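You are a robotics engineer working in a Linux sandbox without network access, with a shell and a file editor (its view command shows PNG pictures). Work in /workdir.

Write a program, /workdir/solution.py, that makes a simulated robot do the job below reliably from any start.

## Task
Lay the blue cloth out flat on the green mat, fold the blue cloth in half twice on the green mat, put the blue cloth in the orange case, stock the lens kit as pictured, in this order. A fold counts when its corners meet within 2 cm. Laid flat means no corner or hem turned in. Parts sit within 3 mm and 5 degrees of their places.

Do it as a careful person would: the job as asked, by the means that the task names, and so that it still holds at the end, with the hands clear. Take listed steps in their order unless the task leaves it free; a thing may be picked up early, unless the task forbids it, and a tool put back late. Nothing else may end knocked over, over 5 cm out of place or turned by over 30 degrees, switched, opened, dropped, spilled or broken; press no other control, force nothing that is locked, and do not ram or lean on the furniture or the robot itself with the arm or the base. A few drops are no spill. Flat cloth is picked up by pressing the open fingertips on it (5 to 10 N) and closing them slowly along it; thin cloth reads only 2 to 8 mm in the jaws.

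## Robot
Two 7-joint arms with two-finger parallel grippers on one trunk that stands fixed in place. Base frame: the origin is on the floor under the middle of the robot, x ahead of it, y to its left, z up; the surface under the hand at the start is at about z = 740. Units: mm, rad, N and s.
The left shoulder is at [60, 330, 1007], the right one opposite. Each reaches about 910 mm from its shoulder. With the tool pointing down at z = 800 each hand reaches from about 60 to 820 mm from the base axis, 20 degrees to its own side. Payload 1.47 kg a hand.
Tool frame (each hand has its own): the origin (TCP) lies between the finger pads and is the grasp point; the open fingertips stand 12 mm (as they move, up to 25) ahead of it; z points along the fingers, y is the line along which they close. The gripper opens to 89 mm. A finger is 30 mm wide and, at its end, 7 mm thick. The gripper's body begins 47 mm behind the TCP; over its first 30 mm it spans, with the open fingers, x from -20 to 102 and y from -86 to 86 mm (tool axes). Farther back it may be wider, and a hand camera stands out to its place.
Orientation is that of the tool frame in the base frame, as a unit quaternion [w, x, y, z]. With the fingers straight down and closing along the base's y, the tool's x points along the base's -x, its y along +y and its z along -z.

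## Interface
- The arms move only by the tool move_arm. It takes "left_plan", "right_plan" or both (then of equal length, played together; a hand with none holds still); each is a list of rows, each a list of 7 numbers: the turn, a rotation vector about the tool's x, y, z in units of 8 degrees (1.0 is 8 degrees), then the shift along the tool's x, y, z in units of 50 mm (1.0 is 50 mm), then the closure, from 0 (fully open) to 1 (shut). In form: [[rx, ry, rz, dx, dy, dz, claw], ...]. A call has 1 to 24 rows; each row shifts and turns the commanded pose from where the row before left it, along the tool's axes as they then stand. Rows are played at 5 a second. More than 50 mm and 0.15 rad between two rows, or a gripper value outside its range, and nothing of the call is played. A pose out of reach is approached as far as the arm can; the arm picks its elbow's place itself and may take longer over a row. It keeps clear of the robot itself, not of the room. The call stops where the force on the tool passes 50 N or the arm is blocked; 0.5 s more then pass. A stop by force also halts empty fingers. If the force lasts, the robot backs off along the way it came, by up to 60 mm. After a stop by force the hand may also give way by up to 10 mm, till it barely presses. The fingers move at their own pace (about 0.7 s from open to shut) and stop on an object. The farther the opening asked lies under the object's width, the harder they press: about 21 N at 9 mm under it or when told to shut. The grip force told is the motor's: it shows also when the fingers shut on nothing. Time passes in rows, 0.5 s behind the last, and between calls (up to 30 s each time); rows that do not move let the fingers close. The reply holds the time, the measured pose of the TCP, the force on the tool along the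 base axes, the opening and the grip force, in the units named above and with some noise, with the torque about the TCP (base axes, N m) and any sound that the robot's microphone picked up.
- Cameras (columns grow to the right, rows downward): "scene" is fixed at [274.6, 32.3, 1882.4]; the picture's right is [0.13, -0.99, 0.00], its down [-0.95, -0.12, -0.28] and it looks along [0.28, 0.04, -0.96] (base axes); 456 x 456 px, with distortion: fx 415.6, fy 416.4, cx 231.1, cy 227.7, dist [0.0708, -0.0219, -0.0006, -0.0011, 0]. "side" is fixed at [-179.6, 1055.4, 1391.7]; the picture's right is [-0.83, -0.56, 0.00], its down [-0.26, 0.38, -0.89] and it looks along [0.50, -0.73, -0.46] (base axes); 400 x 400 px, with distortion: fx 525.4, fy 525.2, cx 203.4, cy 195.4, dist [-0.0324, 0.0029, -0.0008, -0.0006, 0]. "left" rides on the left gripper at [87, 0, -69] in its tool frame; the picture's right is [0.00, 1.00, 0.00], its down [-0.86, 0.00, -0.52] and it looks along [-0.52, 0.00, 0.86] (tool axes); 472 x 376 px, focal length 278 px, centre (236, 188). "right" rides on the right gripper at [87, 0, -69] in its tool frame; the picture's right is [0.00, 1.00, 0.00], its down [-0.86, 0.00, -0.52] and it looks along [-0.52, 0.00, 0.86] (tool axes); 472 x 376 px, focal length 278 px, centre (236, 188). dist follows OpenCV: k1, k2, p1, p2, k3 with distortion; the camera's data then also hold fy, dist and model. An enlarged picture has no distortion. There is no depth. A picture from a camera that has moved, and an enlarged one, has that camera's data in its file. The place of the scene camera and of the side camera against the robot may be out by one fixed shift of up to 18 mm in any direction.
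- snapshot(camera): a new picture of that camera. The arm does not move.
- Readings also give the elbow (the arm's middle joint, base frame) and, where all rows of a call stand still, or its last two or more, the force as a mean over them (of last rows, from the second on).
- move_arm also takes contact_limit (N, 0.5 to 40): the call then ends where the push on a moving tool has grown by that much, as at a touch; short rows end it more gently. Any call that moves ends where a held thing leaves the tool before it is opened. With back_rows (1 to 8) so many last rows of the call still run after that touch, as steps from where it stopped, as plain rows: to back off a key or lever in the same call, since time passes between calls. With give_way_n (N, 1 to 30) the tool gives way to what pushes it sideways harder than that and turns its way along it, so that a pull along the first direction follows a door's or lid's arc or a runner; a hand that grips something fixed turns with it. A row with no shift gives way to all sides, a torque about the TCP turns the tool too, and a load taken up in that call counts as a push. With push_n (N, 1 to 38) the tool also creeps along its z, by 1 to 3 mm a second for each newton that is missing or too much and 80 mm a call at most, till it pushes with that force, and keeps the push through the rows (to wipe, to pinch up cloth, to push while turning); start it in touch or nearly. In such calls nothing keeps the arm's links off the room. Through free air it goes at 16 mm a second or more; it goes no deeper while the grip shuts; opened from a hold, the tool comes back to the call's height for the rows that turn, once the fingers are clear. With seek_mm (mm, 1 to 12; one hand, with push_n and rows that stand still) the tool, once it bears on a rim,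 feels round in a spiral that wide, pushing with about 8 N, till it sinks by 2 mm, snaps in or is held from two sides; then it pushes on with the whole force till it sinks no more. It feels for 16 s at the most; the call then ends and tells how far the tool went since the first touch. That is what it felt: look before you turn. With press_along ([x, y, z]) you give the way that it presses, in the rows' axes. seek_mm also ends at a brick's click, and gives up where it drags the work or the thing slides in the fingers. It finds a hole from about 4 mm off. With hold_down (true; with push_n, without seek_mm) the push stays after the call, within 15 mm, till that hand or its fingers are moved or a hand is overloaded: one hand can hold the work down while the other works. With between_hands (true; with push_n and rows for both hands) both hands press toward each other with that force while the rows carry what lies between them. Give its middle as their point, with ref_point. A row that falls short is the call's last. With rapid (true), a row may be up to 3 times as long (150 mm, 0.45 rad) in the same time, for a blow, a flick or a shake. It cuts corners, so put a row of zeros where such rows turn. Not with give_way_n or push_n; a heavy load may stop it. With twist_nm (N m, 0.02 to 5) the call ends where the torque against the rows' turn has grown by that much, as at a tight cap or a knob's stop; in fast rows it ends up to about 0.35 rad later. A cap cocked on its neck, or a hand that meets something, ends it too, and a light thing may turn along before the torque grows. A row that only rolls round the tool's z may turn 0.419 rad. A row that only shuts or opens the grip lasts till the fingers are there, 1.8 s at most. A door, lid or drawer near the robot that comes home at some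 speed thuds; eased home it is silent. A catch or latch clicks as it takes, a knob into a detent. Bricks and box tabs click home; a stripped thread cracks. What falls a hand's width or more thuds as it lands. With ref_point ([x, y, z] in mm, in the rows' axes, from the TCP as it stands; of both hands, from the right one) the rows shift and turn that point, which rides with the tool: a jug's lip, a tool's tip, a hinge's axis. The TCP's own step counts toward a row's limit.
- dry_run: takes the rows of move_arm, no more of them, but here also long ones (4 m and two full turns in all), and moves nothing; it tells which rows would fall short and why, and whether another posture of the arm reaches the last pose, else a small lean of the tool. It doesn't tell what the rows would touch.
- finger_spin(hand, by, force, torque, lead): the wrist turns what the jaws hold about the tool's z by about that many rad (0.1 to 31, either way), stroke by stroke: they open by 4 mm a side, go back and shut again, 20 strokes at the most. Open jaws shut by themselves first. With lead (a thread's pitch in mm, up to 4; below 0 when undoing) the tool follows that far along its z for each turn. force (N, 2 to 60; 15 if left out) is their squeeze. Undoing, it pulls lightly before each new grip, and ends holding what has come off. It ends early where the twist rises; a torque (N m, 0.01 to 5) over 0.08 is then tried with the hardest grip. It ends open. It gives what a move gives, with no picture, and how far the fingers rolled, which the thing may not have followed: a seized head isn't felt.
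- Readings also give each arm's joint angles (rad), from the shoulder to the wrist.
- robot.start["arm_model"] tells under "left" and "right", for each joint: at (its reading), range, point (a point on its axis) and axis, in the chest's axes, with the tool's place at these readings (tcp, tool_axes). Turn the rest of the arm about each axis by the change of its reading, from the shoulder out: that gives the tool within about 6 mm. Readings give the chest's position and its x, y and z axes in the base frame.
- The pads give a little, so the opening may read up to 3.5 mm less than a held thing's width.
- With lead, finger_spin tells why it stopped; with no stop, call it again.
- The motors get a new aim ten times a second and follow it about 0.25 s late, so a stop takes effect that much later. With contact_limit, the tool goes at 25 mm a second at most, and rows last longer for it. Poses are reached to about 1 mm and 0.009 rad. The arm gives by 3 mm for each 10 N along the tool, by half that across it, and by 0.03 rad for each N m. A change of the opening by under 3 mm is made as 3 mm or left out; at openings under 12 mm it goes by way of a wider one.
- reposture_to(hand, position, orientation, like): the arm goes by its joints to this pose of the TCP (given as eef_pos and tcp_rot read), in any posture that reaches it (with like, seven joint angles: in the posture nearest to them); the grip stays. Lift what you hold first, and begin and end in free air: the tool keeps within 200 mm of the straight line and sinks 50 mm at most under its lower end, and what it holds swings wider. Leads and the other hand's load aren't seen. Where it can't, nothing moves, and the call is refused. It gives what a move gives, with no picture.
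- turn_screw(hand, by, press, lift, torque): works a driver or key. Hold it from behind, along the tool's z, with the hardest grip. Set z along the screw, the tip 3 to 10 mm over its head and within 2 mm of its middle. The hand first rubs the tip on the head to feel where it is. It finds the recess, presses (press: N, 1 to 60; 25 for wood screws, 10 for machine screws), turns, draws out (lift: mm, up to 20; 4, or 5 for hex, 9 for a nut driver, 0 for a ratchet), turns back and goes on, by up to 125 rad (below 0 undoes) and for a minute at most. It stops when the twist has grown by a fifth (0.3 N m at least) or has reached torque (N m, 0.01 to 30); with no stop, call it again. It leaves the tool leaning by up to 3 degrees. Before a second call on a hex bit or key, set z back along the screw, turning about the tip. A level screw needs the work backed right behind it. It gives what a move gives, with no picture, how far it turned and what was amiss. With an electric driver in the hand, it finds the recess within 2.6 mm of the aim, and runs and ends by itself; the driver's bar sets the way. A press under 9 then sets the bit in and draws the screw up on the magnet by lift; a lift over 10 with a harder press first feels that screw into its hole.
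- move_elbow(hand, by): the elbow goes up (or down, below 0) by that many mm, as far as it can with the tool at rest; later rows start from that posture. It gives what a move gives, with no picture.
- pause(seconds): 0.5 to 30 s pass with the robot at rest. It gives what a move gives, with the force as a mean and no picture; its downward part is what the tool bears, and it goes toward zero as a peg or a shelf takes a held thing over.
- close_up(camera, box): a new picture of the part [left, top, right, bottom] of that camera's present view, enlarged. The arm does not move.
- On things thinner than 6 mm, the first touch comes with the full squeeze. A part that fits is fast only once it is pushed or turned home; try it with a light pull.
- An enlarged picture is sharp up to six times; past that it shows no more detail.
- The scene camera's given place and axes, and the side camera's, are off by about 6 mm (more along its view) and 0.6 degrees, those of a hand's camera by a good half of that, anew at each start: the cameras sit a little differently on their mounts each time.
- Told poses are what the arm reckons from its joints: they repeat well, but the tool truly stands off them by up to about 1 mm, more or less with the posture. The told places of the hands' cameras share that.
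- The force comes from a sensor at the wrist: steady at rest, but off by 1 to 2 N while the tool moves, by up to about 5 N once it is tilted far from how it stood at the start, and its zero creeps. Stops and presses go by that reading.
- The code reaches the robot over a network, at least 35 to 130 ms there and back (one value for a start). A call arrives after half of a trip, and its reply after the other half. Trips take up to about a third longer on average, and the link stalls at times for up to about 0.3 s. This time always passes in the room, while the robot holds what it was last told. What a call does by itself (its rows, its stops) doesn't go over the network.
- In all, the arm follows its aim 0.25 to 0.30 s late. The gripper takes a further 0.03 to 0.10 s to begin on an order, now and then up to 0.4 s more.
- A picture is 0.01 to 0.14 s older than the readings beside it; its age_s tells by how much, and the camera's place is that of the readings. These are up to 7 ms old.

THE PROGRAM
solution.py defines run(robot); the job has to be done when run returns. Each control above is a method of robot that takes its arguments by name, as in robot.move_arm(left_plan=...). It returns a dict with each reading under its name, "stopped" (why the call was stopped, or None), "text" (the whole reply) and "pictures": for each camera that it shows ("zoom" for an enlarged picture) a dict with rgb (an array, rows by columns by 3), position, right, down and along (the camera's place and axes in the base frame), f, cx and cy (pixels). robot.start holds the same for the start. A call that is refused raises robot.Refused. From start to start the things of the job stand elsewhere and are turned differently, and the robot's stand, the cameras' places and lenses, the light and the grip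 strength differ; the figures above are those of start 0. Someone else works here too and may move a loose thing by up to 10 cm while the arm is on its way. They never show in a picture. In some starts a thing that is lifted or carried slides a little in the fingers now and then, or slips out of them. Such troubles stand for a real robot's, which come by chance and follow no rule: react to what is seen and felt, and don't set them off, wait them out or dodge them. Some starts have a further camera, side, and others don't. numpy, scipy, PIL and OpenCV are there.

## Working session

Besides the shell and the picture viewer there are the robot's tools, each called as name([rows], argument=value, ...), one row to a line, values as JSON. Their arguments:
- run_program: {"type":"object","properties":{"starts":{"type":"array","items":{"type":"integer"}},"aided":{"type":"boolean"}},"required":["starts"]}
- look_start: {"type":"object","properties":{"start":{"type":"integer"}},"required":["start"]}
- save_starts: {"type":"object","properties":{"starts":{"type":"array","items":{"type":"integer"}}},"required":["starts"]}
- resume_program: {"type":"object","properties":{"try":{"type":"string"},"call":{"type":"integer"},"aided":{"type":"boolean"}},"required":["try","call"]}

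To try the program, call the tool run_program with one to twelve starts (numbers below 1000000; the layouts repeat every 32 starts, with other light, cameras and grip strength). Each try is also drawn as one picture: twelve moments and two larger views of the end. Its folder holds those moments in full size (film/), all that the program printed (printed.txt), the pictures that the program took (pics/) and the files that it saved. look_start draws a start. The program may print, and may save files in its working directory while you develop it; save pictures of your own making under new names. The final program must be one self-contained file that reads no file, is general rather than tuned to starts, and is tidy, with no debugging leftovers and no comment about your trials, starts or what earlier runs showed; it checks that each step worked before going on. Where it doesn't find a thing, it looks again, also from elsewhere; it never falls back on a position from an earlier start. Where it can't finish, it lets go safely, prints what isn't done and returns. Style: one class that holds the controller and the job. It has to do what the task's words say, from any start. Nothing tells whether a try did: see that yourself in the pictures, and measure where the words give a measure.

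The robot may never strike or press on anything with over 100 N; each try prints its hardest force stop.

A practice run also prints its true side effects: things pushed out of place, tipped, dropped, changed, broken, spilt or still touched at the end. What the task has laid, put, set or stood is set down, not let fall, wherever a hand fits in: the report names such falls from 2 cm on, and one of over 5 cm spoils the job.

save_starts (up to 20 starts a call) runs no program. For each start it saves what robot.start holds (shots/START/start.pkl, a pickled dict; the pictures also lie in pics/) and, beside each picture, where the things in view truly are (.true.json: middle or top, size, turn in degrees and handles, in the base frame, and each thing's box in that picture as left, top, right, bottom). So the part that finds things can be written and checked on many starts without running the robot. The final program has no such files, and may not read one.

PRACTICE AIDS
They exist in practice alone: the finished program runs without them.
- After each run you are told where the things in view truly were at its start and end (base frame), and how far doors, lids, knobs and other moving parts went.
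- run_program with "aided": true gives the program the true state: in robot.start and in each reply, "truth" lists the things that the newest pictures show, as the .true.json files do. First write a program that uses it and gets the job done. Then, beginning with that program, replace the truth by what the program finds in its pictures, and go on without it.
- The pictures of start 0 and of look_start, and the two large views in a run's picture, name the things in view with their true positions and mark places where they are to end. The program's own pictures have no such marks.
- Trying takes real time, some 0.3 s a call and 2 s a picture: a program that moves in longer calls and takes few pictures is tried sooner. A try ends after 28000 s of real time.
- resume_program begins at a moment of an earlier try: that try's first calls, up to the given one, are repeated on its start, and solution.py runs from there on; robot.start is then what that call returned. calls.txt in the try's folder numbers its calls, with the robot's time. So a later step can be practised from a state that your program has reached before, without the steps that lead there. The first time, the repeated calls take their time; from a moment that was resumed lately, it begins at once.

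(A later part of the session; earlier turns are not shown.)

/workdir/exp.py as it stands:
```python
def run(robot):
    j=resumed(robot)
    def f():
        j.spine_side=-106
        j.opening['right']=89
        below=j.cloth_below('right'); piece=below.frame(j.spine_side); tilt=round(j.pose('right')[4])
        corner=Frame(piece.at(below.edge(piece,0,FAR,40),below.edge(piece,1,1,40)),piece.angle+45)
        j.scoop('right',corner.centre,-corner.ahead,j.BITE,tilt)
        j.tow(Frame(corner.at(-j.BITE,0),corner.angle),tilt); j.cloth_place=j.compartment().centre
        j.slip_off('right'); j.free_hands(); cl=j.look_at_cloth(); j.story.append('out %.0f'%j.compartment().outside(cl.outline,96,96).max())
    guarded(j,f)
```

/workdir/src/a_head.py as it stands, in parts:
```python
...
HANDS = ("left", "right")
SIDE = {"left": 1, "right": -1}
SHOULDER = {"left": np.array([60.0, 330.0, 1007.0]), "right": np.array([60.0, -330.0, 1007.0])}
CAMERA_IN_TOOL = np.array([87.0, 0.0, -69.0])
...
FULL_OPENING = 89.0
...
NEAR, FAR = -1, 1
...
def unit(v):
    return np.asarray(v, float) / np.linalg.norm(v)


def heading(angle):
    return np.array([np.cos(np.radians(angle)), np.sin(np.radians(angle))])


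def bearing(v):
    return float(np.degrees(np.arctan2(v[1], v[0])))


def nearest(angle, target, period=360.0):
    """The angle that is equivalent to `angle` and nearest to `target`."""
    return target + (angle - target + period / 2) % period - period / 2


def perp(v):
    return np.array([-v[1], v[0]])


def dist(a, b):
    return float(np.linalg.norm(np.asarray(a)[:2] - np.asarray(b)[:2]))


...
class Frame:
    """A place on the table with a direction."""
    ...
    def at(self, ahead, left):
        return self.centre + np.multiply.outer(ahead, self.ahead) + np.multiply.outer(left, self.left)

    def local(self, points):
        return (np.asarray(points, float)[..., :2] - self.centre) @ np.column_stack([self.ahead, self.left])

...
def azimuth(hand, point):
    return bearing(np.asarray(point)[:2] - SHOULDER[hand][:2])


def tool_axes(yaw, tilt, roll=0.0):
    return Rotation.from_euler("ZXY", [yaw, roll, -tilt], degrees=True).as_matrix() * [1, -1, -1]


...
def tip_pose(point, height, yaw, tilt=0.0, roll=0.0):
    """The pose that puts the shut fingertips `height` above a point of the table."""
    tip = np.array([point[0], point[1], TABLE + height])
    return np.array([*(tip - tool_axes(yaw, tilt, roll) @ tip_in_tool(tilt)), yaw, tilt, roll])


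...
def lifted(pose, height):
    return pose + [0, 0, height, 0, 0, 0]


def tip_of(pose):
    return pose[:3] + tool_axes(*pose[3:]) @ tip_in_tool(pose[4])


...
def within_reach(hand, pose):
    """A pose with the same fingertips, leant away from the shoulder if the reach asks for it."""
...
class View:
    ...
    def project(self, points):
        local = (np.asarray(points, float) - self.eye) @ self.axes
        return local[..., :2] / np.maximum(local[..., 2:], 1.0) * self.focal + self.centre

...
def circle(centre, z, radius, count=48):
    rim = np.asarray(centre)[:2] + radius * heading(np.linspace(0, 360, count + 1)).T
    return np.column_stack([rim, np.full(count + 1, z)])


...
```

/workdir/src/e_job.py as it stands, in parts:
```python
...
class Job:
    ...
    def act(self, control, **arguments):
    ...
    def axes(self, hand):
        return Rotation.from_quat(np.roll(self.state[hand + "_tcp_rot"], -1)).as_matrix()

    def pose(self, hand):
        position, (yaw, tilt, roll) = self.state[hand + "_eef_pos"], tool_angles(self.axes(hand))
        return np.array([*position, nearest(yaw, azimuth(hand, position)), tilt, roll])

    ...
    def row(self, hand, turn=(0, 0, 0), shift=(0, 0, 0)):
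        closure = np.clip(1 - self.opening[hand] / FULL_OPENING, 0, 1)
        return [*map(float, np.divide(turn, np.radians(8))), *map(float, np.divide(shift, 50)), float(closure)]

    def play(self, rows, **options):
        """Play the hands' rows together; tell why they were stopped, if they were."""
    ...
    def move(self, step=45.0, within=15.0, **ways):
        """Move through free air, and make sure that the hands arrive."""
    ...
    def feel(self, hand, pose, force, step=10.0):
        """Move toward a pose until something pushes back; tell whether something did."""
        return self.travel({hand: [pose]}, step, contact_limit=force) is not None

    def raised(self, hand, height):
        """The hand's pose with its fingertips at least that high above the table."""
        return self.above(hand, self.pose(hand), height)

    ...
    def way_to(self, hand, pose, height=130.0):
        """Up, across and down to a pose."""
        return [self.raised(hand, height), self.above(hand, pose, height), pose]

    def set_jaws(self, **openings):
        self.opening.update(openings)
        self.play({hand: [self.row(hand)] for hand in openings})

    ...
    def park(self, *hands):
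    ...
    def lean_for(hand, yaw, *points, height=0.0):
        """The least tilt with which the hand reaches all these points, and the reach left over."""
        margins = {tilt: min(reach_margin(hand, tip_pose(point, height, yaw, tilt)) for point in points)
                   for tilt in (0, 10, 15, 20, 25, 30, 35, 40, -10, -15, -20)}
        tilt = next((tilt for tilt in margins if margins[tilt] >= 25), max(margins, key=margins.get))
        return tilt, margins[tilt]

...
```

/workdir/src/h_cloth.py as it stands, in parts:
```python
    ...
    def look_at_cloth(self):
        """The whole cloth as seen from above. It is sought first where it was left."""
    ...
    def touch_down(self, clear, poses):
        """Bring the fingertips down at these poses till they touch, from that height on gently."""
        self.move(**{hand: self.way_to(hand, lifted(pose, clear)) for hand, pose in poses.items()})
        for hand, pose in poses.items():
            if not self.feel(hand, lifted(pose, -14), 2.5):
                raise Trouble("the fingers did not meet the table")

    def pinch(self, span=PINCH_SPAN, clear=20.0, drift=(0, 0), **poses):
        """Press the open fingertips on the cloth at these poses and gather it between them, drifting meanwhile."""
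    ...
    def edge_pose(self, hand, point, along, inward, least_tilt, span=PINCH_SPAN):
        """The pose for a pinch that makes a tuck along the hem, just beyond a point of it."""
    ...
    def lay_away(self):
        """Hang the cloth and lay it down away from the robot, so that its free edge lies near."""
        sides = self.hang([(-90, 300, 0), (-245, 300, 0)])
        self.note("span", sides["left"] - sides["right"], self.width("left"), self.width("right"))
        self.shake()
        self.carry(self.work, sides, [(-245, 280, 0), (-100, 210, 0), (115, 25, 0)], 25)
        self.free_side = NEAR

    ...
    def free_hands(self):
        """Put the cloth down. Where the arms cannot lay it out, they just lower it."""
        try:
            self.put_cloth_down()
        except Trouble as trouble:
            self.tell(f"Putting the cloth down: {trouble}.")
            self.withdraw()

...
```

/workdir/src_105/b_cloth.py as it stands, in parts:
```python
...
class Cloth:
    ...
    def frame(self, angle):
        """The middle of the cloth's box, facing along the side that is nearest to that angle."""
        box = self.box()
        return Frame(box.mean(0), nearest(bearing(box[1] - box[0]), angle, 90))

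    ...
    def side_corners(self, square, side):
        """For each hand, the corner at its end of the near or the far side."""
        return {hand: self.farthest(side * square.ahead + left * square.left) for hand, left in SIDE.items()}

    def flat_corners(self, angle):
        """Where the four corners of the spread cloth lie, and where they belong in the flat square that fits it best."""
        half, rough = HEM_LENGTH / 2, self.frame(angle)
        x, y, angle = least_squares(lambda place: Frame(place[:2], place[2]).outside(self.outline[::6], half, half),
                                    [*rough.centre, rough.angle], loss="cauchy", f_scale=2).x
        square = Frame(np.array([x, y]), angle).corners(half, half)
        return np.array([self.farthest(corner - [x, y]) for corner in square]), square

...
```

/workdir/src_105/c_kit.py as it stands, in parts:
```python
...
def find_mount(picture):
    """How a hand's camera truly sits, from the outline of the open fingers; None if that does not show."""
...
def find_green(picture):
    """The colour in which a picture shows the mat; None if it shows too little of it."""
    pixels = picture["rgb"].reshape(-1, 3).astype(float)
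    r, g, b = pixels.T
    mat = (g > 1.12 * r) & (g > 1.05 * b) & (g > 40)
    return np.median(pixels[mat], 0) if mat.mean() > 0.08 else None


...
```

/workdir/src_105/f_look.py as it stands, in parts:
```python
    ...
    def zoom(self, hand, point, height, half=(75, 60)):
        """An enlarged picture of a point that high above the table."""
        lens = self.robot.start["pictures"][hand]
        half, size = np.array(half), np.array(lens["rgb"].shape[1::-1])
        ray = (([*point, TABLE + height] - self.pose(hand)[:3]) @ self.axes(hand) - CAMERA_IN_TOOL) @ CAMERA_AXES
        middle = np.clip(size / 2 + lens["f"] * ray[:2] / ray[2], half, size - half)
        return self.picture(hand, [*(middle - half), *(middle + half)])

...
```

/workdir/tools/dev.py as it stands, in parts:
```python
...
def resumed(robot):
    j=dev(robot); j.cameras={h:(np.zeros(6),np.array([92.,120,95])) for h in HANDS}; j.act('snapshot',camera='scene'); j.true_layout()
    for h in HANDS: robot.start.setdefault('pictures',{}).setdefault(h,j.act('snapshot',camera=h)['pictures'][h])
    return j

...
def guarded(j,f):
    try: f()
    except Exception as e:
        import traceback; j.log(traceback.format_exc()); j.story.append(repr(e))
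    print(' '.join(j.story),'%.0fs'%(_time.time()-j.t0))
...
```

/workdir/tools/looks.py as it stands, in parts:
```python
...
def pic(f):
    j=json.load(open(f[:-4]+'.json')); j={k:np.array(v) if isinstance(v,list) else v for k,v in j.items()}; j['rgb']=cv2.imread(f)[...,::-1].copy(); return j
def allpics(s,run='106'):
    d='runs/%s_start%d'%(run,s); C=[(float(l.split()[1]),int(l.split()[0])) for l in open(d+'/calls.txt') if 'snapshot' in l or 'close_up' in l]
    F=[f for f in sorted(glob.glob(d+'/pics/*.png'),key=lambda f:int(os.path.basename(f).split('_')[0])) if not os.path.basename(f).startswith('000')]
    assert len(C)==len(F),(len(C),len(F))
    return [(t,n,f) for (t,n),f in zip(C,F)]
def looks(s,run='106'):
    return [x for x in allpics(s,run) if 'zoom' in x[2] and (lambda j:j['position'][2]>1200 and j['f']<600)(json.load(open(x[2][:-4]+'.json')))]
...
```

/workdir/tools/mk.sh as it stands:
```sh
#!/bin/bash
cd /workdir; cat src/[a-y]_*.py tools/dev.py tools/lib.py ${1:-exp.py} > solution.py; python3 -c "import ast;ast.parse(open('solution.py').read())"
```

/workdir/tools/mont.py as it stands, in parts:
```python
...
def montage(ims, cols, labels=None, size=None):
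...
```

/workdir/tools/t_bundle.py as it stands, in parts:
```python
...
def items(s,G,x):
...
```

```bash
cd /workdir; cat > tools/t_e.py <<'E'
exec(open('/workdir/tools/looks.py').read())
P=allpics(209)
print({h:(find_mount(pic(f)).round(3).tolist(),find_green(pic(f)).tolist()) for h,(t,n,f) in zip(HANDS,P[:2])})
E
C=$(python3 tools/t_e.py); echo $C; cat > tools/exp_crimp.py <<E
CAM=$C
E
cat >> tools/exp_crimp.py <<'E'
def blunt(j,cloth):
    tips,square=cloth.flat_corners(j.work.angle); out=[]
    for i in range(4):
        o=unit(square[i]-square.mean(0)); F=Frame(tips[i],bearing(o)); b,a=F.local(cloth.outline).T; a=a[b>-8]
        if np.ptp(a)>31: out.append((i,F.at(-1,(a.min()+a.max())/2),-o))
    return out
def true(j,tag):
    j.act('snapshot',camera='scene'); A=np.array(j.T['blue cloth']['own_corners'],float); c=A.mean(0); A=A[np.argsort(np.arctan2(A[:,1]-c[1],A[:,0]-c[0]))]
    print(tag,'t%d'%j.state['time'],'z RN RF LF LN',(A[:,2]-740).astype(int),'sides near,right,far,left',[int(np.linalg.norm(A[i]-A[i-1])) for i in range(4)],'diag',int(dist(A[0],A[2])),int(dist(A[1],A[3]))); return A
def crimp(j,edge,inward,depth=15,span=23,least=3,reopen=True):
    hand,other=sorted(HANDS,key=lambda h:dist(SHOULDER[h],edge)); j.park(other); p=edge+depth*inward
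    yaw=nearest(bearing(inward)+90,azimuth(hand,p),180); t=j.lean_for(hand,yaw,p)[0]
    j.opening[hand]=span; j.touch_down(25,{hand:tip_pose(p,0,yaw,t)}); rows=[j.row(hand)]*2
    for o in [*np.linspace(span,least,6)[1:]]+[*np.linspace(least,span,5)[1:]]*reopen: j.opening[hand]=o; rows.append(j.row(hand))
    j.play({hand:rows+[j.row(hand)]},push_n=6)
    if not reopen: j.move(step=10,**{hand:j.raised(hand,8)}); j.set_jaws(**{hand:50})
    j.move(**{hand:j.raised(hand,130)}); return p,t
def start(robot):
    j=resumed(robot); j.cameras={h:tuple(map(np.array,v)) for h,v in CAM.items()}; j.cloth_place=np.array(j.T['blue cloth']['centre'][:2]); j.last_dent=np.zeros(2),0.0,False; return j
E
cat tools/exp_crimp.py > exp.py; cat >> exp.py <<'E'
def run(robot):
    j=start(robot)
    def f():
        for k in [dict(),dict(least=0,reopen=False)]:
            cloth=j.look_at_cloth(); A=true(j,'look')
            for i,edge,inward in blunt(j,cloth):
                p,t=crimp(j,edge,inward,**k); print(i,k,'aim-true',Frame(p,bearing(inward)).local(A[i]),'tilt',t); true(j,'after')
        j.look_at_cloth()
    guarded(j,f)
E
tools/mk.sh
```

```text
{'left': ([1.367, -1.225, 0.76, 0.063, 0.061, 0.102], [98.0, 130.0, 99.0]), 'right': ([3.583, 1.419, 4.379, -0.014, 0.051, -0.068], [78.0, 105.0, 85.0])}
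```

resume_program(try="106_start209", call=227, aided=true)

```text
start 209: the program ran to its end; ended at 546 s after 38 calls; force stops 0; side effects: none; picture: runs/107_start209/film.png
truly, at the start (base frame, mm): blue cloth middle [697.0, 307.0, 760.0], its own corners [[662.0, 397.0, 744.0], [650.0, 317.0, 741.0], [675.0, 204.0, 741.0], [769.0, 321.0, 741.0]], 23% lying open; green mat top [675.0, 105.0, 740.0], turned 90.0 degrees; orange case top [656.0, -212.0, 744.0], turned -78.0 degrees; lens kit case middle [647.0, -175.0, 754.0], turned 102.0 degrees; lens fluid bottle middle [479.0, -114.0, 778.0], turned -83.0 degrees; swab tube middle [482.0, -46.0, 781.0], turned -85.0 degrees; tissue pot middle [376.0, 76.0, 763.0], turned -4.0 degrees; pen torch middle [469.0, -182.0, 772.0], turned -113.0 degrees; pocket microscope middle [411.0, -105.0, 764.0], turned -176.0 degrees
truly, at the end (base frame, mm): blue cloth middle [527.0, 206.0, 742.0], its own corners [[684.0, 68.0, 741.0], [645.0, 332.0, 747.0], [376.0, 339.0, 741.0], [407.0, 67.0, 741.0]], 96% lying open; green mat top [675.0, 105.0, 740.0], turned 90.0 degrees; orange case top [656.0, -212.0, 744.0], turned -78.0 degrees; lens kit case middle [647.0, -175.0, 754.0], turned 102.0 degrees; lens fluid bottle middle [509.0, -327.0, 778.0], turned -65.0 degrees; swab tube middle [409.0, -216.0, 781.0], turned -21.0 degrees; tissue pot middle [439.0, -296.0, 763.0], turned -51.0 degrees; pen torch middle [389.0, -346.0, 772.0], turned -128.0 degrees; pocket microscope middle [399.0, -147.0, 764.0], turned 179.0 degrees
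look t488 z RN RF LF LN [1 1 9 1] sides near,right,far,left [272, 282, 278, 271] diag 375 404
0 {} aim-true [-5.4 -0.1] tilt 0
after t501 z RN RF LF LN [1 1 9 4] sides near,right,far,left [276, 281, 277, 269] diag 375 404
2 {} aim-true [-13.9   2.5] tilt 0
after t512 z RN RF LF LN [1 1 8 1] sides near,right,far,left [276, 280, 277, 269] diag 371 407
look t516 z RN RF LF LN [1 1 8 1] sides near,right,far,left [276, 280, 277, 269] diag 371 407
0 {'least': 0, 'reopen': False} aim-true [-5.  -1.7] tilt 0
after t529 z RN RF LF LN [1 1 8 1] sides near,right,far,left [275, 280, 277, 270] diag 373 405
2 {'least': 0, 'reopen': False} aim-true [-11.8   1.9] tilt 0
after t541 z RN RF LF LN [1 1 7 1] sides near,right,far,left [273, 277, 266, 269] diag 356 410
98 98 96 76s
```

```bash
cd /workdir; cat tools/exp_crimp.py > exp.py; cat >> exp.py <<'E'
def peek(j,hand,point,yaw,tilt,d,name,C):
    j.opening[hand]=89; ax=tool_axes(yaw,tilt); look=ax@np.array([-0.30,0,0.95]); eye=np.array([*point,745.])-d*look
    j.move(within=60,**{hand:j.way_to(hand,np.array([*(eye-ax@CAMERA_IN_TOOL),yaw,tilt,0]))}); v=j.zoom(hand,point,5,(44,36)); im=v.rgb[...,::-1].copy()
    cv2.circle(im,tuple(np.round(v.project(C)).astype(int).tolist()),3,(0,0,255),1); cv2.imwrite(name+'.png',im)
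def run(robot):
    j=start(robot)
    def f():
        A=true(j,'look')
        for hand,i,yaws in (('left',2,(40,100)),('right',0,(45,110))):
            for k,(yaw,tilt) in enumerate(((yaws[0],-28 if i==2 else -30),(yaws[1],55))):
                try: peek(j,hand,A[i,:2],yaw,tilt,150,'p%d%d'%(i,k),A[i])
                except Trouble as e: print(e)
            j.move(**{hand:j.raised(hand,150)})
    guarded(j,f)
E
tools/mk.sh
```

```text
(no output)
```

resume_program(try="106_start209", call=227, aided=true)

```text
start 209: the program ran to its end; ended at 510 s after 16 calls; force stops 0; side effects: none; picture: runs/108_start209/film.png
truly, at the start (base frame, mm): blue cloth middle [697.0, 307.0, 760.0], its own corners [[662.0, 397.0, 744.0], [650.0, 317.0, 741.0], [675.0, 204.0, 741.0], [769.0, 321.0, 741.0]], 23% lying open; green mat top [675.0, 105.0, 740.0], turned 90.0 degrees; orange case top [656.0, -212.0, 744.0], turned -78.0 degrees; lens kit case middle [647.0, -175.0, 754.0], turned 102.0 degrees; lens fluid bottle middle [479.0, -114.0, 778.0], turned -83.0 degrees; swab tube middle [482.0, -46.0, 781.0], turned -85.0 degrees; tissue pot middle [376.0, 76.0, 763.0], turned -4.0 degrees; pen torch middle [469.0, -182.0, 772.0], turned -113.0 degrees; pocket microscope middle [411.0, -105.0, 764.0], turned -176.0 degrees
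truly, at the end (base frame, mm): blue cloth middle [525.0, 206.0, 741.0], its own corners [[686.0, 71.0, 741.0], [652.0, 347.0, 749.0], [381.0, 337.0, 741.0], [404.0, 65.0, 741.0]], 98% lying open; green mat top [675.0, 105.0, 740.0], turned 90.0 degrees; orange case top [656.0, -212.0, 744.0], turned -78.0 degrees; lens kit case middle [647.0, -175.0, 754.0], turned 102.0 degrees; lens fluid bottle middle [509.0, -327.0, 778.0], turned -65.0 degrees; swab tube middle [409.0, -216.0, 781.0], turned -21.0 degrees; tissue pot middle [439.0, -296.0, 763.0], turned -51.0 degrees; pen torch middle [389.0, -346.0, 772.0], turned -128.0 degrees; pocket microscope middle [399.0, -147.0, 764.0], turned 179.0 degrees; leaflet middle [889.0, -100.0, 873.0], turned -90.0 degrees
look t485 z RN RF LF LN [1 1 9 1] sides near,right,far,left [272, 282, 278, 271] diag 375 404
the right hand did not get to [404.  65. 830.]
 28s
```

```bash
cd /workdir; python3 - <<'E'
import sys,glob,cv2
sys.path.insert(0,'tools'); from mont import montage
F=sorted(glob.glob('runs/108_start209/p[02]*.png')); cv2.imwrite('view/a.png',montage([cv2.imread(f) for f in F],2,F,(600,490)))
E
```

```text
(no output)
```

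View /workdir/view/a.png

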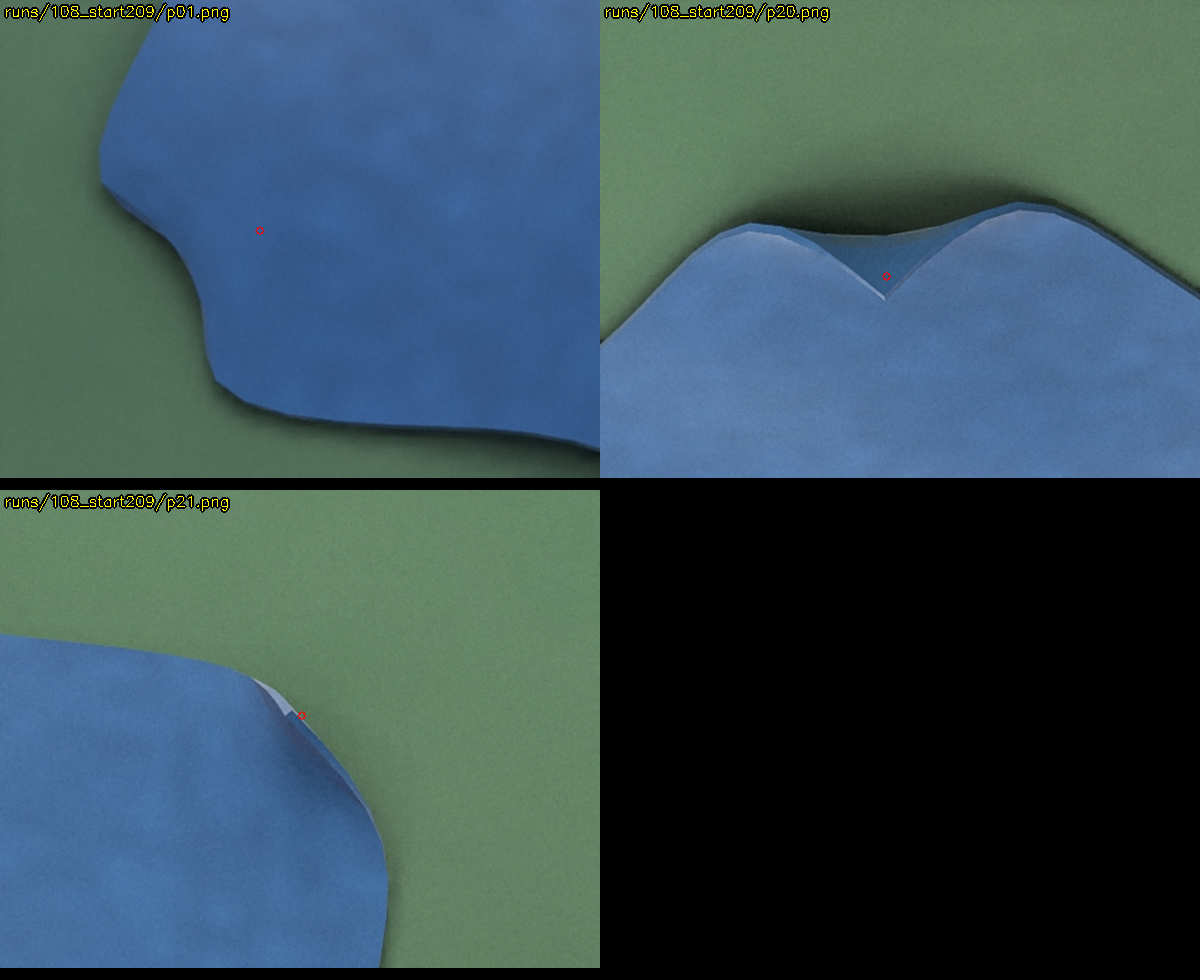

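```bash
cd /workdir; cat >> tools/exp_crimp.py <<'E'
def setup(j,edge,inward):
    hand,other=sorted(HANDS,key=lambda h:dist(SHOULDER[h],edge)); j.park(other)
    yaw=nearest(bearing(inward)+90,azimuth(hand,edge),180); return hand,yaw,j.lean_for(hand,yaw,edge-25*inward,edge+50*inward)[0]
def sweep(j,edge,inward,h):
    hand,yaw,t=setup(j,edge,inward); j.opening[hand]=0; p=tip_pose(edge+30*inward,0,yaw,t)
    j.move(**{hand:[j.raised(hand,25),lifted(p,25)]}); j.feel(hand,lifted(p,-14),2.5); z=tip_of(j.pose(hand))[2]-740
    j.move(step=6,**{hand:[tip_pose(edge+d*inward,max(z,0)+h,yaw,t) for d in (30,-22)]}); print('  z0 %.1f z %.1f'%(z,tip_of(j.pose(hand))[2]-740)); j.move(**{hand:j.raised(hand,30)})
def ceiling(j,edge,inward,d,gap,s=16,run=24,push=3):
    hand,yaw,t=setup(j,edge,inward); j.opening[hand]=s; roll=-np.degrees(np.arcsin(gap/(s+7)))*np.sign(heading(yaw+90)@inward)
    p=tip_pose(edge+(d+s/2+3.5)*inward,0,yaw,t,roll); j.move(**{hand:[j.raised(hand,25),lifted(p,25)]}); j.feel(hand,lifted(p,-14),2.5)
    go=lambda k:[j.row(hand,shift=[*k*run/5*inward,0]@j.axes(hand))]*5
    j.play({hand:[j.row(hand)]*2+go(1)+[j.row(hand)]},push_n=push); A=true(j,'  mid')
    j.play({hand:go(-1)+[j.row(hand)]},push_n=push); j.move(**{hand:j.raised(hand,30)})
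def aim(A,i,d):
    inward=unit((unit(A[i-1]-A[i])+unit(A[(i+1)%4]-A[i]))[:2]); return A[i,:2]-d*inward,inward
def opened(A,A0,i): return (A[i]-A0[i])[:2]@aim(A0,i,0)[1]<-13
E
cat tools/exp_crimp.py > exp.py; cat >> exp.py <<'E'
def run(robot):
    j=start(robot)
    def f():
        A0=A=true(j,'look')
        for h in (3,1):
            sweep(j,*aim(A,2,3),h); A=true(j,'sweep%s'%h)
            if opened(A,A0,2): print('OPEN top'); break
        A0=A
        for d,gap in ((8,3.5),(2,2),(12,1)):
            ceiling(j,*aim(A,0,10),d,gap); A=true(j,'ceil%s,%s'%(d,gap))
            if opened(A,A0,0): print('OPEN under'); break
    guarded(j,f)
E
tools/mk.sh
```

```text
(no output)
```

resume_program(try="106_start209", call=227, aided=true)

```text
start 209: the program ran to its end; ended at 531 s after 35 calls; force stops 0; side effects: none; picture: runs/109_start209/film.png
truly, at the start (base frame, mm): blue cloth middle [697.0, 307.0, 760.0], its own corners [[662.0, 397.0, 744.0], [650.0, 317.0, 741.0], [675.0, 204.0, 741.0], [769.0, 321.0, 741.0]], 23% lying open; green mat top [675.0, 105.0, 740.0], turned 90.0 degrees; orange case top [656.0, -212.0, 744.0], turned -78.0 degrees; lens kit case middle [647.0, -175.0, 754.0], turned 102.0 degrees; lens fluid bottle middle [479.0, -114.0, 778.0], turned -83.0 degrees; swab tube middle [482.0, -46.0, 781.0], turned -85.0 degrees; tissue pot middle [376.0, 76.0, 763.0], turned -4.0 degrees; pen torch middle [469.0, -182.0, 772.0], turned -113.0 degrees; pocket microscope middle [411.0, -105.0, 764.0], turned -176.0 degrees
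truly, at the end (base frame, mm): blue cloth middle [526.0, 206.0, 741.0], its own corners [[686.0, 71.0, 741.0], [659.0, 354.0, 748.0], [382.0, 337.0, 741.0], [406.0, 66.0, 741.0]], 97% lying open; green mat top [675.0, 105.0, 740.0], turned 90.0 degrees; orange case top [656.0, -212.0, 744.0], turned -78.0 degrees; lens kit case middle [647.0, -175.0, 754.0], turned 102.0 degrees; lens fluid bottle middle [509.0, -327.0, 778.0], turned -65.0 degrees; swab tube middle [409.0, -216.0, 781.0], turned -21.0 degrees; tissue pot middle [439.0, -296.0, 763.0], turned -51.0 degrees; pen torch middle [389.0, -346.0, 772.0], turned -128.0 degrees; pocket microscope middle [399.0, -147.0, 764.0], turned 179.0 degrees
look t485 z RN RF LF LN [1 1 9 1] sides near,right,far,left [272, 282, 278, 271] diag 375 404
  z0 0.3 z 2.8
sweep3 t496 z RN RF LF LN [1 1 9 1] sides near,right,far,left [272, 282, 281, 275] diag 381 403
  z0 0.7 z 1.7
sweep1 t503 z RN RF LF LN [1 1 8 1] sides near,right,far,left [272, 282, 284, 277] diag 385 403
  mid t511 z RN RF LF LN [0 1 8 1] sides near,right,far,left [263, 269, 284, 277] diag 368 403
ceil8,3.5 t514 z RN RF LF LN [1 1 8 1] sides near,right,far,left [273, 280, 284, 277] diag 384 403
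  mid t519 z RN RF LF LN [0 1 8 1] sides near,right,far,left [259, 267, 284, 277] diag 364 403
ceil2,2 t522 z RN RF LF LN [1 1 8 1] sides near,right,far,left [271, 280, 284, 277] diag 382 403
  mid t528 z RN RF LF LN [0 1 8 1] sides near,right,far,left [259, 267, 284, 277] diag 364 403
ceil12,1 t530 z RN RF LF LN [1 1 8 1] sides near,right,far,left [272, 280, 284, 277] diag 383 403
 74s
```

```bash
cd /workdir; cat >> tools/exp_crimp.py <<'E'
def iron(j,edge,inward,d=15,gap=1.0,span=30,push=6):
    hand,yaw,t=setup(j,edge,inward); j.opening[hand]=0; roll=-np.degrees(np.arcsin(gap/20))*np.sign(heading(yaw+90)@inward)
    p=tip_pose(edge+d*inward,0,yaw,t,roll); j.move(**{hand:[j.raised(hand,25),lifted(p,25)]}); j.feel(hand,lifted(p,-14),2.5); rows=[j.row(hand)]
    for o in np.linspace(0,span,6)[1:]: j.opening[hand]=o; rows.append(j.row(hand,shift=[*-span/10*inward,0]@j.axes(hand)))
    j.play({hand:rows+[j.row(hand)]},push_n=push); j.move(**{hand:j.raised(hand,30)})
def flip(j,cloth):
    ends=cloth.side_corners(cloth.frame(j.work.angle),NEAR); along=unit(ends['left']-ends['right'])
    j.pinch(**{hand:j.edge_pose(hand,ends[hand],-left*along,NEAR*perp(along),0) for hand,left in SIDE.items()})
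    j.lay_away(); j.opening.update({hand:FULL_OPENING for hand in HANDS})
    j.move(step=10,**{hand:within_reach(hand,j.pose(hand)+[*(30*j.work.ahead),0,0,0,0]) for hand in HANDS}); j.free_hands()
E
cat tools/exp_crimp.py > exp.py; cat >> exp.py <<'E'
def run(robot):
    j=start(robot)
    def f():
        A0=A=true(j,'look')
        for d,gap in ((18,1.5),(13,.3),(22,3)):
            iron(j,*aim(A,2,3),d,gap); A=true(j,'iron%s,%s'%(d,gap))
            if A[2,2]<745: print('OPEN top'); break
        A0=A
        for d,gap in ((13,1),):
            iron(j,*aim(A,0,10),d,gap); A=true(j,'iron under %s,%s'%(d,gap))
    guarded(j,f)
E
tools/mk.sh
```

```text
(no output)
```

resume_program(try="106_start209", call=227, aided=true)

```text
start 209: the program ran to its end; ended at 520 s after 24 calls; force stops 0; side effects: none; picture: runs/110_start209/film.png
truly, at the start (base frame, mm): blue cloth middle [697.0, 307.0, 760.0], its own corners [[662.0, 397.0, 744.0], [650.0, 317.0, 741.0], [675.0, 204.0, 741.0], [769.0, 321.0, 741.0]], 23% lying open; green mat top [675.0, 105.0, 740.0], turned 90.0 degrees; orange case top [656.0, -212.0, 744.0], turned -78.0 degrees; lens kit case middle [647.0, -175.0, 754.0], turned 102.0 degrees; lens fluid bottle middle [479.0, -114.0, 778.0], turned -83.0 degrees; swab tube middle [482.0, -46.0, 781.0], turned -85.0 degrees; tissue pot middle [376.0, 76.0, 763.0], turned -4.0 degrees; pen torch middle [469.0, -182.0, 772.0], turned -113.0 degrees; pocket microscope middle [411.0, -105.0, 764.0], turned -176.0 degrees
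truly, at the end (base frame, mm): blue cloth middle [526.0, 206.0, 741.0], its own corners [[686.0, 71.0, 741.0], [659.0, 352.0, 749.0], [381.0, 338.0, 741.0], [404.0, 64.0, 741.0]], 97% lying open; green mat top [675.0, 105.0, 740.0], turned 90.0 degrees; orange case top [656.0, -212.0, 744.0], turned -78.0 degrees; lens kit case middle [647.0, -175.0, 754.0], turned 102.0 degrees; lens fluid bottle middle [509.0, -327.0, 778.0], turned -65.0 degrees; swab tube middle [409.0, -216.0, 781.0], turned -21.0 degrees; tissue pot middle [439.0, -296.0, 763.0], turned -51.0 degrees; pen torch middle [389.0, -346.0, 772.0], turned -128.0 degrees; pocket microscope middle [399.0, -147.0, 764.0], turned 179.0 degrees
look t485 z RN RF LF LN [1 1 9 1] sides near,right,far,left [272, 282, 278, 271] diag 375 404
iron18,1.5 t496 z RN RF LF LN [1 1 8 1] sides near,right,far,left [273, 282, 280, 276] diag 381 405
iron13,0.3 t503 z RN RF LF LN [1 1 9 1] sides near,right,far,left [273, 282, 281, 277] diag 382 405
iron22,3 t511 z RN RF LF LN [1 1 9 1] sides near,right,far,left [273, 282, 282, 278] diag 383 405
iron under 13,1 t519 z RN RF LF LN [1 1 9 1] sides near,right,far,left [274, 282, 282, 278] diag 384 405
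 46s
```

```bash
cd /workdir && cat src/e_job.py | head -60 && cat src/i_fold.py
```

```text
# ---------------------------------------------------------------------------------- the job

class Job:
    """Controls the two arms and does the job with them."""

    PARKED = {"left": np.array([400.0, 480.0, 1060.0, 20.0, 0.0, 0.0]), "right": np.array([380.0, -330.0, 1060.0, 20.0, 0.0, 0.0])}
    EASY_POSTURE = [0.0, -0.3, 0.0, 2.0, 0.0, 1.4, 0.0]
    PATIENCE = 2000.0
    PINCH_SPAN = 50.0
    BUNCHED = 3.4
    BOTH_HEMS = (1.95, 3.3)
    ALL_LAYERS = 2.15
    HEM = 9.0
    TOE_LEAN = 33.0
    TOE_SPAN = 80.0
    SLANT = -16.0
    OVERHANG = 24.0
    BITE = 45.0
    TOW_HEIGHT = 80.0
    CRAB = 12.0
    CLOSE = 240.0
    LEAN_APART = {"left": -8.0, "right": 22.0}

    def __init__(self, robot):
        self.robot = robot
        self.state = robot.start
        self.opening = {hand: FULL_OPENING for hand in HANDS}
        self.cameras, self.parts, self.fallen = {}, {}, {}
        self.empty_places, self.mishaps = [], dict.fromkeys(PARTS, 0)
        self.front = self.right_edge = self.left_edge = self.obstacles = None
        self.case = self.work = self.brink = self.cloth_place = self.spine_side = None
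        self.free_side = NEAR
        self.last_dent = self.corner_grip = None
        self.chance = np.random.default_rng(0)

    # ------------------------------------------------------------------------------ moving

    def act(self, control, **arguments):
        try:
            reply = getattr(self.robot, control)(**arguments)
        except self.robot.Refused as refusal:
            raise Trouble(f"{control} was refused ({refusal})") from None
        if "left_eef_pos" in reply:
            self.state = reply
        return reply

    def tell(self, text):
        print(f"{self.state['time']:5.0f} s  {text}")

    def note(self, *things):
        pass

    def axes(self, hand):
        return Rotation.from_quat(np.roll(self.state[hand + "_tcp_rot"], -1)).as_matrix()

    def pose(self, hand):
        position, (yaw, tilt, roll) = self.state[hand + "_eef_pos"], tool_angles(self.axes(hand))
        return np.array([*position, nearest(yaw, azimuth(hand, position)), tilt, roll])

    # ------------------------------------------------------------------------------ folding

    def toe_pose(self, ahead, side, height):
        """The pose at the brink for the open right hand, leaning toward the table, with its lower fingertip at that place."""
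        forward, up = self.TOE_SPAN / 2 * heading(self.TOE_LEAN)
        return rolled_pose(self.brink.at(ahead + forward, side), height + up, 0, self.TOE_LEAN, -90)

    def feel_brink(self):
        """Find the table's front edge with a fingertip."""
        side = 15 - CLOTH_SIDE / 2
        self.opening["right"] = self.TOE_SPAN
        self.park("left")
        self.move(step=30, right=self.way_to("right", self.toe_pose(-35, side, -26)))
        goal = self.toe_pose(20, side, -26)
        if not self.feel("right", goal, 2.5, step=4):
            raise Trouble("the fingertip did not meet the table's edge")
        self.brink = Frame(self.brink.at(18 + self.pose("right")[0] - goal[0], 0), 0)
        self.move(step=30, right=[self.toe_pose(-25, side, height) for height in (-26, 130)])

    def clamp_overhang(self, side):
        """Slip the right hand's lower finger under the cloth that overhangs the brink, and shut the upper one on it."""
        self.opening["right"] = self.TOE_SPAN
        self.move(right=self.way_to("right", self.toe_pose(-35, side, 10)))
        self.move(step=10, right=[self.toe_pose(ahead, side, -30) for ahead in (-35, -2)])
        self.move(step=5, right=[self.toe_pose(-2, side, -5), self.toe_pose(1, side, 3)])
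        rows = []
        for opening in np.linspace(self.TOE_SPAN, 0, 11)[1:]:
            self.opening["right"] = opening
            rows.append(self.row("right", shift=(0, self.TOE_SPAN / 20, 0)))
        self.play({"right": rows + [self.row("right")] * 3})
        self.note("clamp", 10 * self.width("right"))
        if not self.BOTH_HEMS[0] < self.width("right") < self.BOTH_HEMS[1]:
            self.opening["right"] = self.TOE_SPAN
            self.move(step=10, right=[self.toe_pose(1, side, 3), self.toe_pose(-45, side, -8)])
            raise Trouble("the fingers did not get both corners flat")

    def scoop(self, hand, edge, inward, depth, tilt=0):
        """Take an edge of the cloth: one finger presses that far inside it, and the other sweeps the edge up to it."""
        span = depth + 10
        yaw = nearest(bearing(inward) + 90, 0, 180)
        pose = tip_pose(edge + (depth - span / 2) * inward, 0, yaw, tilt, 4 * np.sign(heading(yaw + 90) @ inward))
        self.pinch(span, 25, span / 2 * inward, **{hand: pose})

    def fold_once(self, cloth):
        """Lift the flat cloth by its middle line, and lay it down with one end of its hems over the table's edge."""
        square, sides, poses = cloth.frame(self.work.angle), {hand: 128 * left for hand, left in SIDE.items()}, {}
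        self.opening.update({hand: FULL_OPENING for hand in HANDS})
        self.move(**{hand: self.way_to(hand, self.reaching(hand, square.at(0, side), 150, square.angle + 90))
                     for hand, side in sides.items()})
        for hand, side in sides.items():
            below = self.cloth_below(hand)
            far, near = (below.edge(square, 0, sign, side - 8 * SIDE[hand]) for sign in (FAR, NEAR))
            hem = below.edge(square, 1, SIDE[hand], 0)
            if abs(far + near) > 30 or abs(hem - side) > 40:
                raise Trouble("the cloth does not lie where it did")
            # At the right end the top layer is kept a little short, because the clamp draws it out.
            middle = ((far + near) / 2 if abs(far - near - CLOTH_SIDE) < 8 else 0) - 2 * (hand == "right")
            poses[hand] = self.reaching(hand, square.at(middle, hem - 22 * SIDE[hand]), 0, square.angle + 90)
        self.pinch(**poses)
        sides = {hand: left * dist(*map(tip_of, poses.values())) / 2 for hand, left in SIDE.items()}
        self.move(step=20, **{hand: self.raised(hand, 150) for hand in HANDS})
        self.carry(self.brink, sides, [(-25, 160, 0), (-25, 75, 0)], 25)
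        self.carry(self.strip_place(self.brink), sides, [(60, 70, 20), (102, 52, 30), (134, 18, 32)], 15)
        self.cloth_place = self.brink.at(80, 0)
        self.slip_off(*HANDS)

    def measure_strip(self, cloth):
        """The middle of the once folded cloth's crease, facing away from its hems, and how far its ends lie from there."""
        rough = cloth.frame(self.SLANT)
        hem = [rough.at(cloth.edge(rough, 0, NEAR, side), side) for side in (-120, 120)]
        self.move(left=self.way_to("left", tip_pose(rough.at(50, 0), 150, rough.angle)))
        below = self.cloth_below("left")
        crease = [rough.at(below.edge(rough, 0, FAR, side), side) for side in (-90, 90)]
        strip = Frame(np.mean(crease, 0), bearing(hem[1] - hem[0]) - 90)
        right, left = (below.edge(strip, 1, sign, -100) for sign in (-1, 1))
        if (abs(left - right - CLOTH_SIDE) > 14 or dist(strip.at(-CLOTH_SIDE / 4, 0), rough.centre) > 25
                or abs((crease[1] - crease[0]) @ strip.ahead) > 14):
            raise Trouble("the cloth does not lie where it did")
        strip = Frame(strip.at(0, (left + right) / 2), strip.angle)
        return strip, (right - left) / 2, below.edge(strip, 1, -1, -25)

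    def fold_again(self, cloth):
        """Take the folded cloth's right end by both its corners, and turn it over onto the left end."""
        strip, hem_end, crease_end = self.measure_strip(cloth)
        overhang, side = self.brink.local(strip.at(-CLOTH_SIDE / 2, hem_end))
        self.note(strip, hem_end, crease_end, overhang)
        if not -42 < overhang < -13:
            raise Trouble("the corner does not lie just over the table's edge")
        self.move(left=self.way_to("left", self.reaching("left", strip.at(30, -60), 190, strip.angle)))
        self.clamp_overhang(side + 9)
        tilt = self.lean_for("left", strip.angle, strip.at(-20, crease_end), strip.at(-20, -crease_end))[0]
        self.scoop("left", strip.at(-20, crease_end), strip.left, 30, tilt)
        corner, crease = strip.local(self.brink.at(1, side + 9)), np.array([-20, crease_end + 30])
        facing = next((facing for facing in (strip.angle, 0, 10) if reach_margin(
            "right", rolled_pose(strip.at(*corner * [1, -1]), 14, facing, self.TOE_LEAN, 90)) > 20), 20)
        # The share of the way, the height, the right wrist's roll and the left hand's lean. The top half is laid
        # a little toward the hems, because towing draws it back.
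        stations = [(0.02, 25, -75, 0), (0.16, 65, -40, 0), (0.32, 90, -15, 5), (0.5, 100, 0, 10),
                    (0.68, 85, 20, 20), (0.85, 55, 55, 28), (0.97, 28, 80, 30), (1.012, 14, 90, 30)]
        self.move(step=15,
                  right=[rolled_pose(strip.at(*corner * [1, 1 - 2 * share] - [3 * share, 0]), height, share * facing, self.TOE_LEAN, turn)
                         for share, height, turn, _ in stations],
                  left=[tip_pose(strip.at(*crease * [1, 1 - 2 * share]), height, strip.angle, tilt, -lean)
                        for share, height, _, lean in stations])
        self.check_hold(*HANDS)
        self.cloth_place, self.spine_side = strip.at(-CLOTH_SIDE / 4, CLOTH_SIDE / 4), strip.angle - 90
        self.slip_off(*HANDS)

    def tow(self, start, tilt):
        """Tow the cloth a first stretch, see how far askew it trails, and steer it into the case accordingly."""
        def follow(course):
            self.move(step=16, right=[tip_pose(place.centre, height, place.angle + 90, tilt) for place, height in course])
            self.check_hold("right")

        stretch = [(place, min(37 + 12 * index, height)) for index, (place, height) in enumerate(self.course(start, self.CRAB)[:8])]
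        follow(stretch)
        here = stretch[-1][0]
        tail = self.cloth_below("right").farthest(-heading(here.angle + self.CRAB))
        crab = np.clip(nearest(bearing(here.centre - tail) - here.angle, 0), -10, 30)
        self.note("krab", crab)
        follow(self.course(here, 0.8 * crab))

    def put_in_case(self, cloth, setbacks):
        """Tow the folded cloth by its closed corner over the case's rim and down into its compartment.

        Pulled along that diagonal, all four layers trail alike and their corners stay together.
        """
        piece = cloth.frame(self.spine_side)
        self.park("left")
        self.search_case([self.overview("right", self.case.centre[1])])
        corner = Frame(piece.at(CLOTH_SIDE / 4, CLOTH_SIDE / 4), piece.angle + 45)
        course = self.course(Frame(corner.at(-self.BITE, 0), corner.angle), 2 * self.CRAB)
        tilt = next((tilt for tilt in range(0, 40, 4) if all(
            reach_margin("right", tip_pose(place.centre, height, place.angle + 90, tilt)) > 25 for place, height in course)), 40)
        self.move(right=self.way_to("right", tip_pose(piece.at(20, 20), 130, corner.angle + 90, tilt)))
        below = self.cloth_below("right")
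        if dist(below.frame(piece.angle).centre, piece.centre) > 15:
            raise Trouble("the cloth does not lie where it did")
        corner = Frame(piece.at(below.edge(piece, 0, FAR, 40), below.edge(piece, 1, 1, 40)), corner.angle)
        self.scoop("right", corner.centre, -corner.ahead, self.BITE, tilt)
        if self.width("right") < self.ALL_LAYERS and setbacks < 2:
            raise Trouble("the fingers did not get all the layers")
        self.tow(Frame(corner.at(-self.BITE, 0), corner.angle), tilt)
        self.cloth_place, self.spine_side = self.compartment().centre, self.compartment().angle
        self.slip_off("right")

    def lies_on_mat(self, cloth):
        x, y = cloth.outline.T
        return x.min() > self.front + 3 and y.max() < self.left_edge - 3 and self.case.outside(cloth.outline, *CASE_HALF).min() > 0

    def lies_in_case(self, cloth):
        return self.compartment().outside(cloth.outline, 100, 100).max() < 0

    def corner_gap(self, cloth):
        """How far apart the twice folded cloth's corners show, seen from a little beyond them."""
        piece = cloth.frame(self.spine_side)
        corner = Frame(piece.at(-60, -60), piece.angle + 225)
        eye, height, yaw = corner.at(85, 0), 235, azimuth("right", corner.centre)
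        tilt = 22 + np.degrees(np.arctan2((corner.centre - eye) @ heading(yaw), height))
        self.park("left")
        self.opening["right"] = FULL_OPENING
        self.move(within=100, right=self.way_to("right", within_reach("right", camera_pose(eye, height, yaw, tilt))))
        gap = pdist(layer_tips(self.zoom("right", corner.centre, CASE_FLOOR, (56, 45)), corner)).max()
        self.tell(f"The folded cloth's corners show {gap:.0f} mm apart.")
        return gap

    def sound_folds(self, cloth, folds, leeway):
        """How many of the folds that were made show with their corners together."""
        on_mat = self.case.outside(cloth.outline, *CASE_HALF).min() > 0
        if folds == 2 and (on_mat or self.lies_in_case(cloth)) and cloth.is_quartered(7 * on_mat + leeway):
            return 2 * (self.corner_gap(cloth) < 16.5 + leeway / 2)
        return int(folds > 0 and on_mat and cloth.is_halved())

    def pack_cloth(self):
        """Look at the cloth and take it one step further, till it lies folded in the case. A poor fold is made anew."""
        folds, refolds, setbacks, done = 0, 0, 0, []
        while folds or self.state["time"] < self.PATIENCE:
            try:
                cloth = self.look_at_cloth()
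                made, folds = folds, self.sound_folds(cloth, folds * (setbacks < 4), refolds)
                if folds == 2 and self.lies_in_case(cloth):
                    return self.tell("The cloth lies folded in the case.")
                if made and not folds:
                    self.tell("The cloth does not lie neatly folded: it is opened again.")
                    refolds, done = refolds + (not setbacks), ["stuck"]
                    piece = cloth.frame(self.work.angle)
                    outward = unit(piece.left - piece.ahead)
                    self.corner_grip = cloth.farthest(outward) - 52 * outward, -outward
                if setbacks > 2:
                    folds, done = 0, ["stuck"]
                if folds == 2:
                    self.put_in_case(cloth, setbacks)
                elif folds == 1:
                    self.tell("The cloth lies folded once.")
                    folds = 2
                    self.fold_again(cloth)
                elif cloth.is_flat(min(done.count("smoothed") / 2, 3)) and self.lies_on_mat(cloth) and setbacks < 3:
                    self.tell("The cloth lies flat.")
                    folds, done = 1, []
                    self.fold_once(cloth)
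                else:
                    go = self.open_cloth(cloth, done)
                    self.tell(f"The cloth covered {cloth.area / CLOTH_SIDE ** 2:.0%} of its square and was {go}.")
                    done = [] if go == "gathered" else done + [go]
                setbacks = 0
            except SETBACKS as trouble:
                self.tell(f"Handling the cloth: {trouble}.")
                setbacks += 1
                if setbacks > 9:
                    raise
            self.free_hands()
        raise Trouble("the cloth did not get folded and into the case in time")

    # ------------------------------------------------------------------------------ the whole job

    def prepare(self):
        """Get to know the cameras and the table, and clear the room that the cloth needs."""
        for hand in HANDS:
            self.take_easy_posture(hand)
        for hand in HANDS:
            self.calibrate(hand)
        cloth = self.survey()
        self.cloth_place, self.work, self.brink = cloth.centre, self.choose_work_place(), self.choose_brink()
        self.make_room(cloth)
        self.feel_brink()

    def inspect(self):
        """Look into the case once more, and seat again what does not sit in its hole."""
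        for _ in range(2):
            view = self.look_down("right", self.case.at(HOLE_ROW, 0), 330, azimuth("right", self.case.centre))
            loose = [part for part in PARTS if not self.is_seated(part, view)]
            if not loose:
                break
            self.stock(loose)
        self.cloth_place = self.compartment().centre
        cloth = self.look_at_cloth()
        if not (cloth.is_quartered(12) and self.lies_in_case(cloth)):
            raise Trouble("the cloth no longer lies folded in the case")

    def run(self):
        steps = [("clearing room for the cloth", self.prepare), ("laying out, folding and packing the cloth", self.pack_cloth),
                 ("stocking the lens kit", self.stock), ("the last check", self.inspect)]
        try:
            while steps:
                steps[0][1]()
                del steps[0]
            self.tell("The cloth lies folded in the case, and the lens kit is stocked.")
        except SETBACKS as trouble:
            self.tell(f"Stopped because {trouble}. Not done: {'; '.join(name for name, _ in steps)}.")
        self.withdraw()

    def withdraw(self):
        """Lower whatever a hand still holds till it rests, let go, and take the hands clear."""
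        for hand in HANDS:
            with suppress(Trouble):
                pose = self.pose(hand)
                if self.opening[hand] == 0 and self.width(hand) > 0.7:
                    self.feel(hand, lifted(pose, TABLE - tip_of(pose)[2]), 3)
                    self.set_jaws(**{hand: min(self.width(hand) + 25, FULL_OPENING)})
        for hand in HANDS:
            with suppress(Trouble):
                self.park(hand)
```

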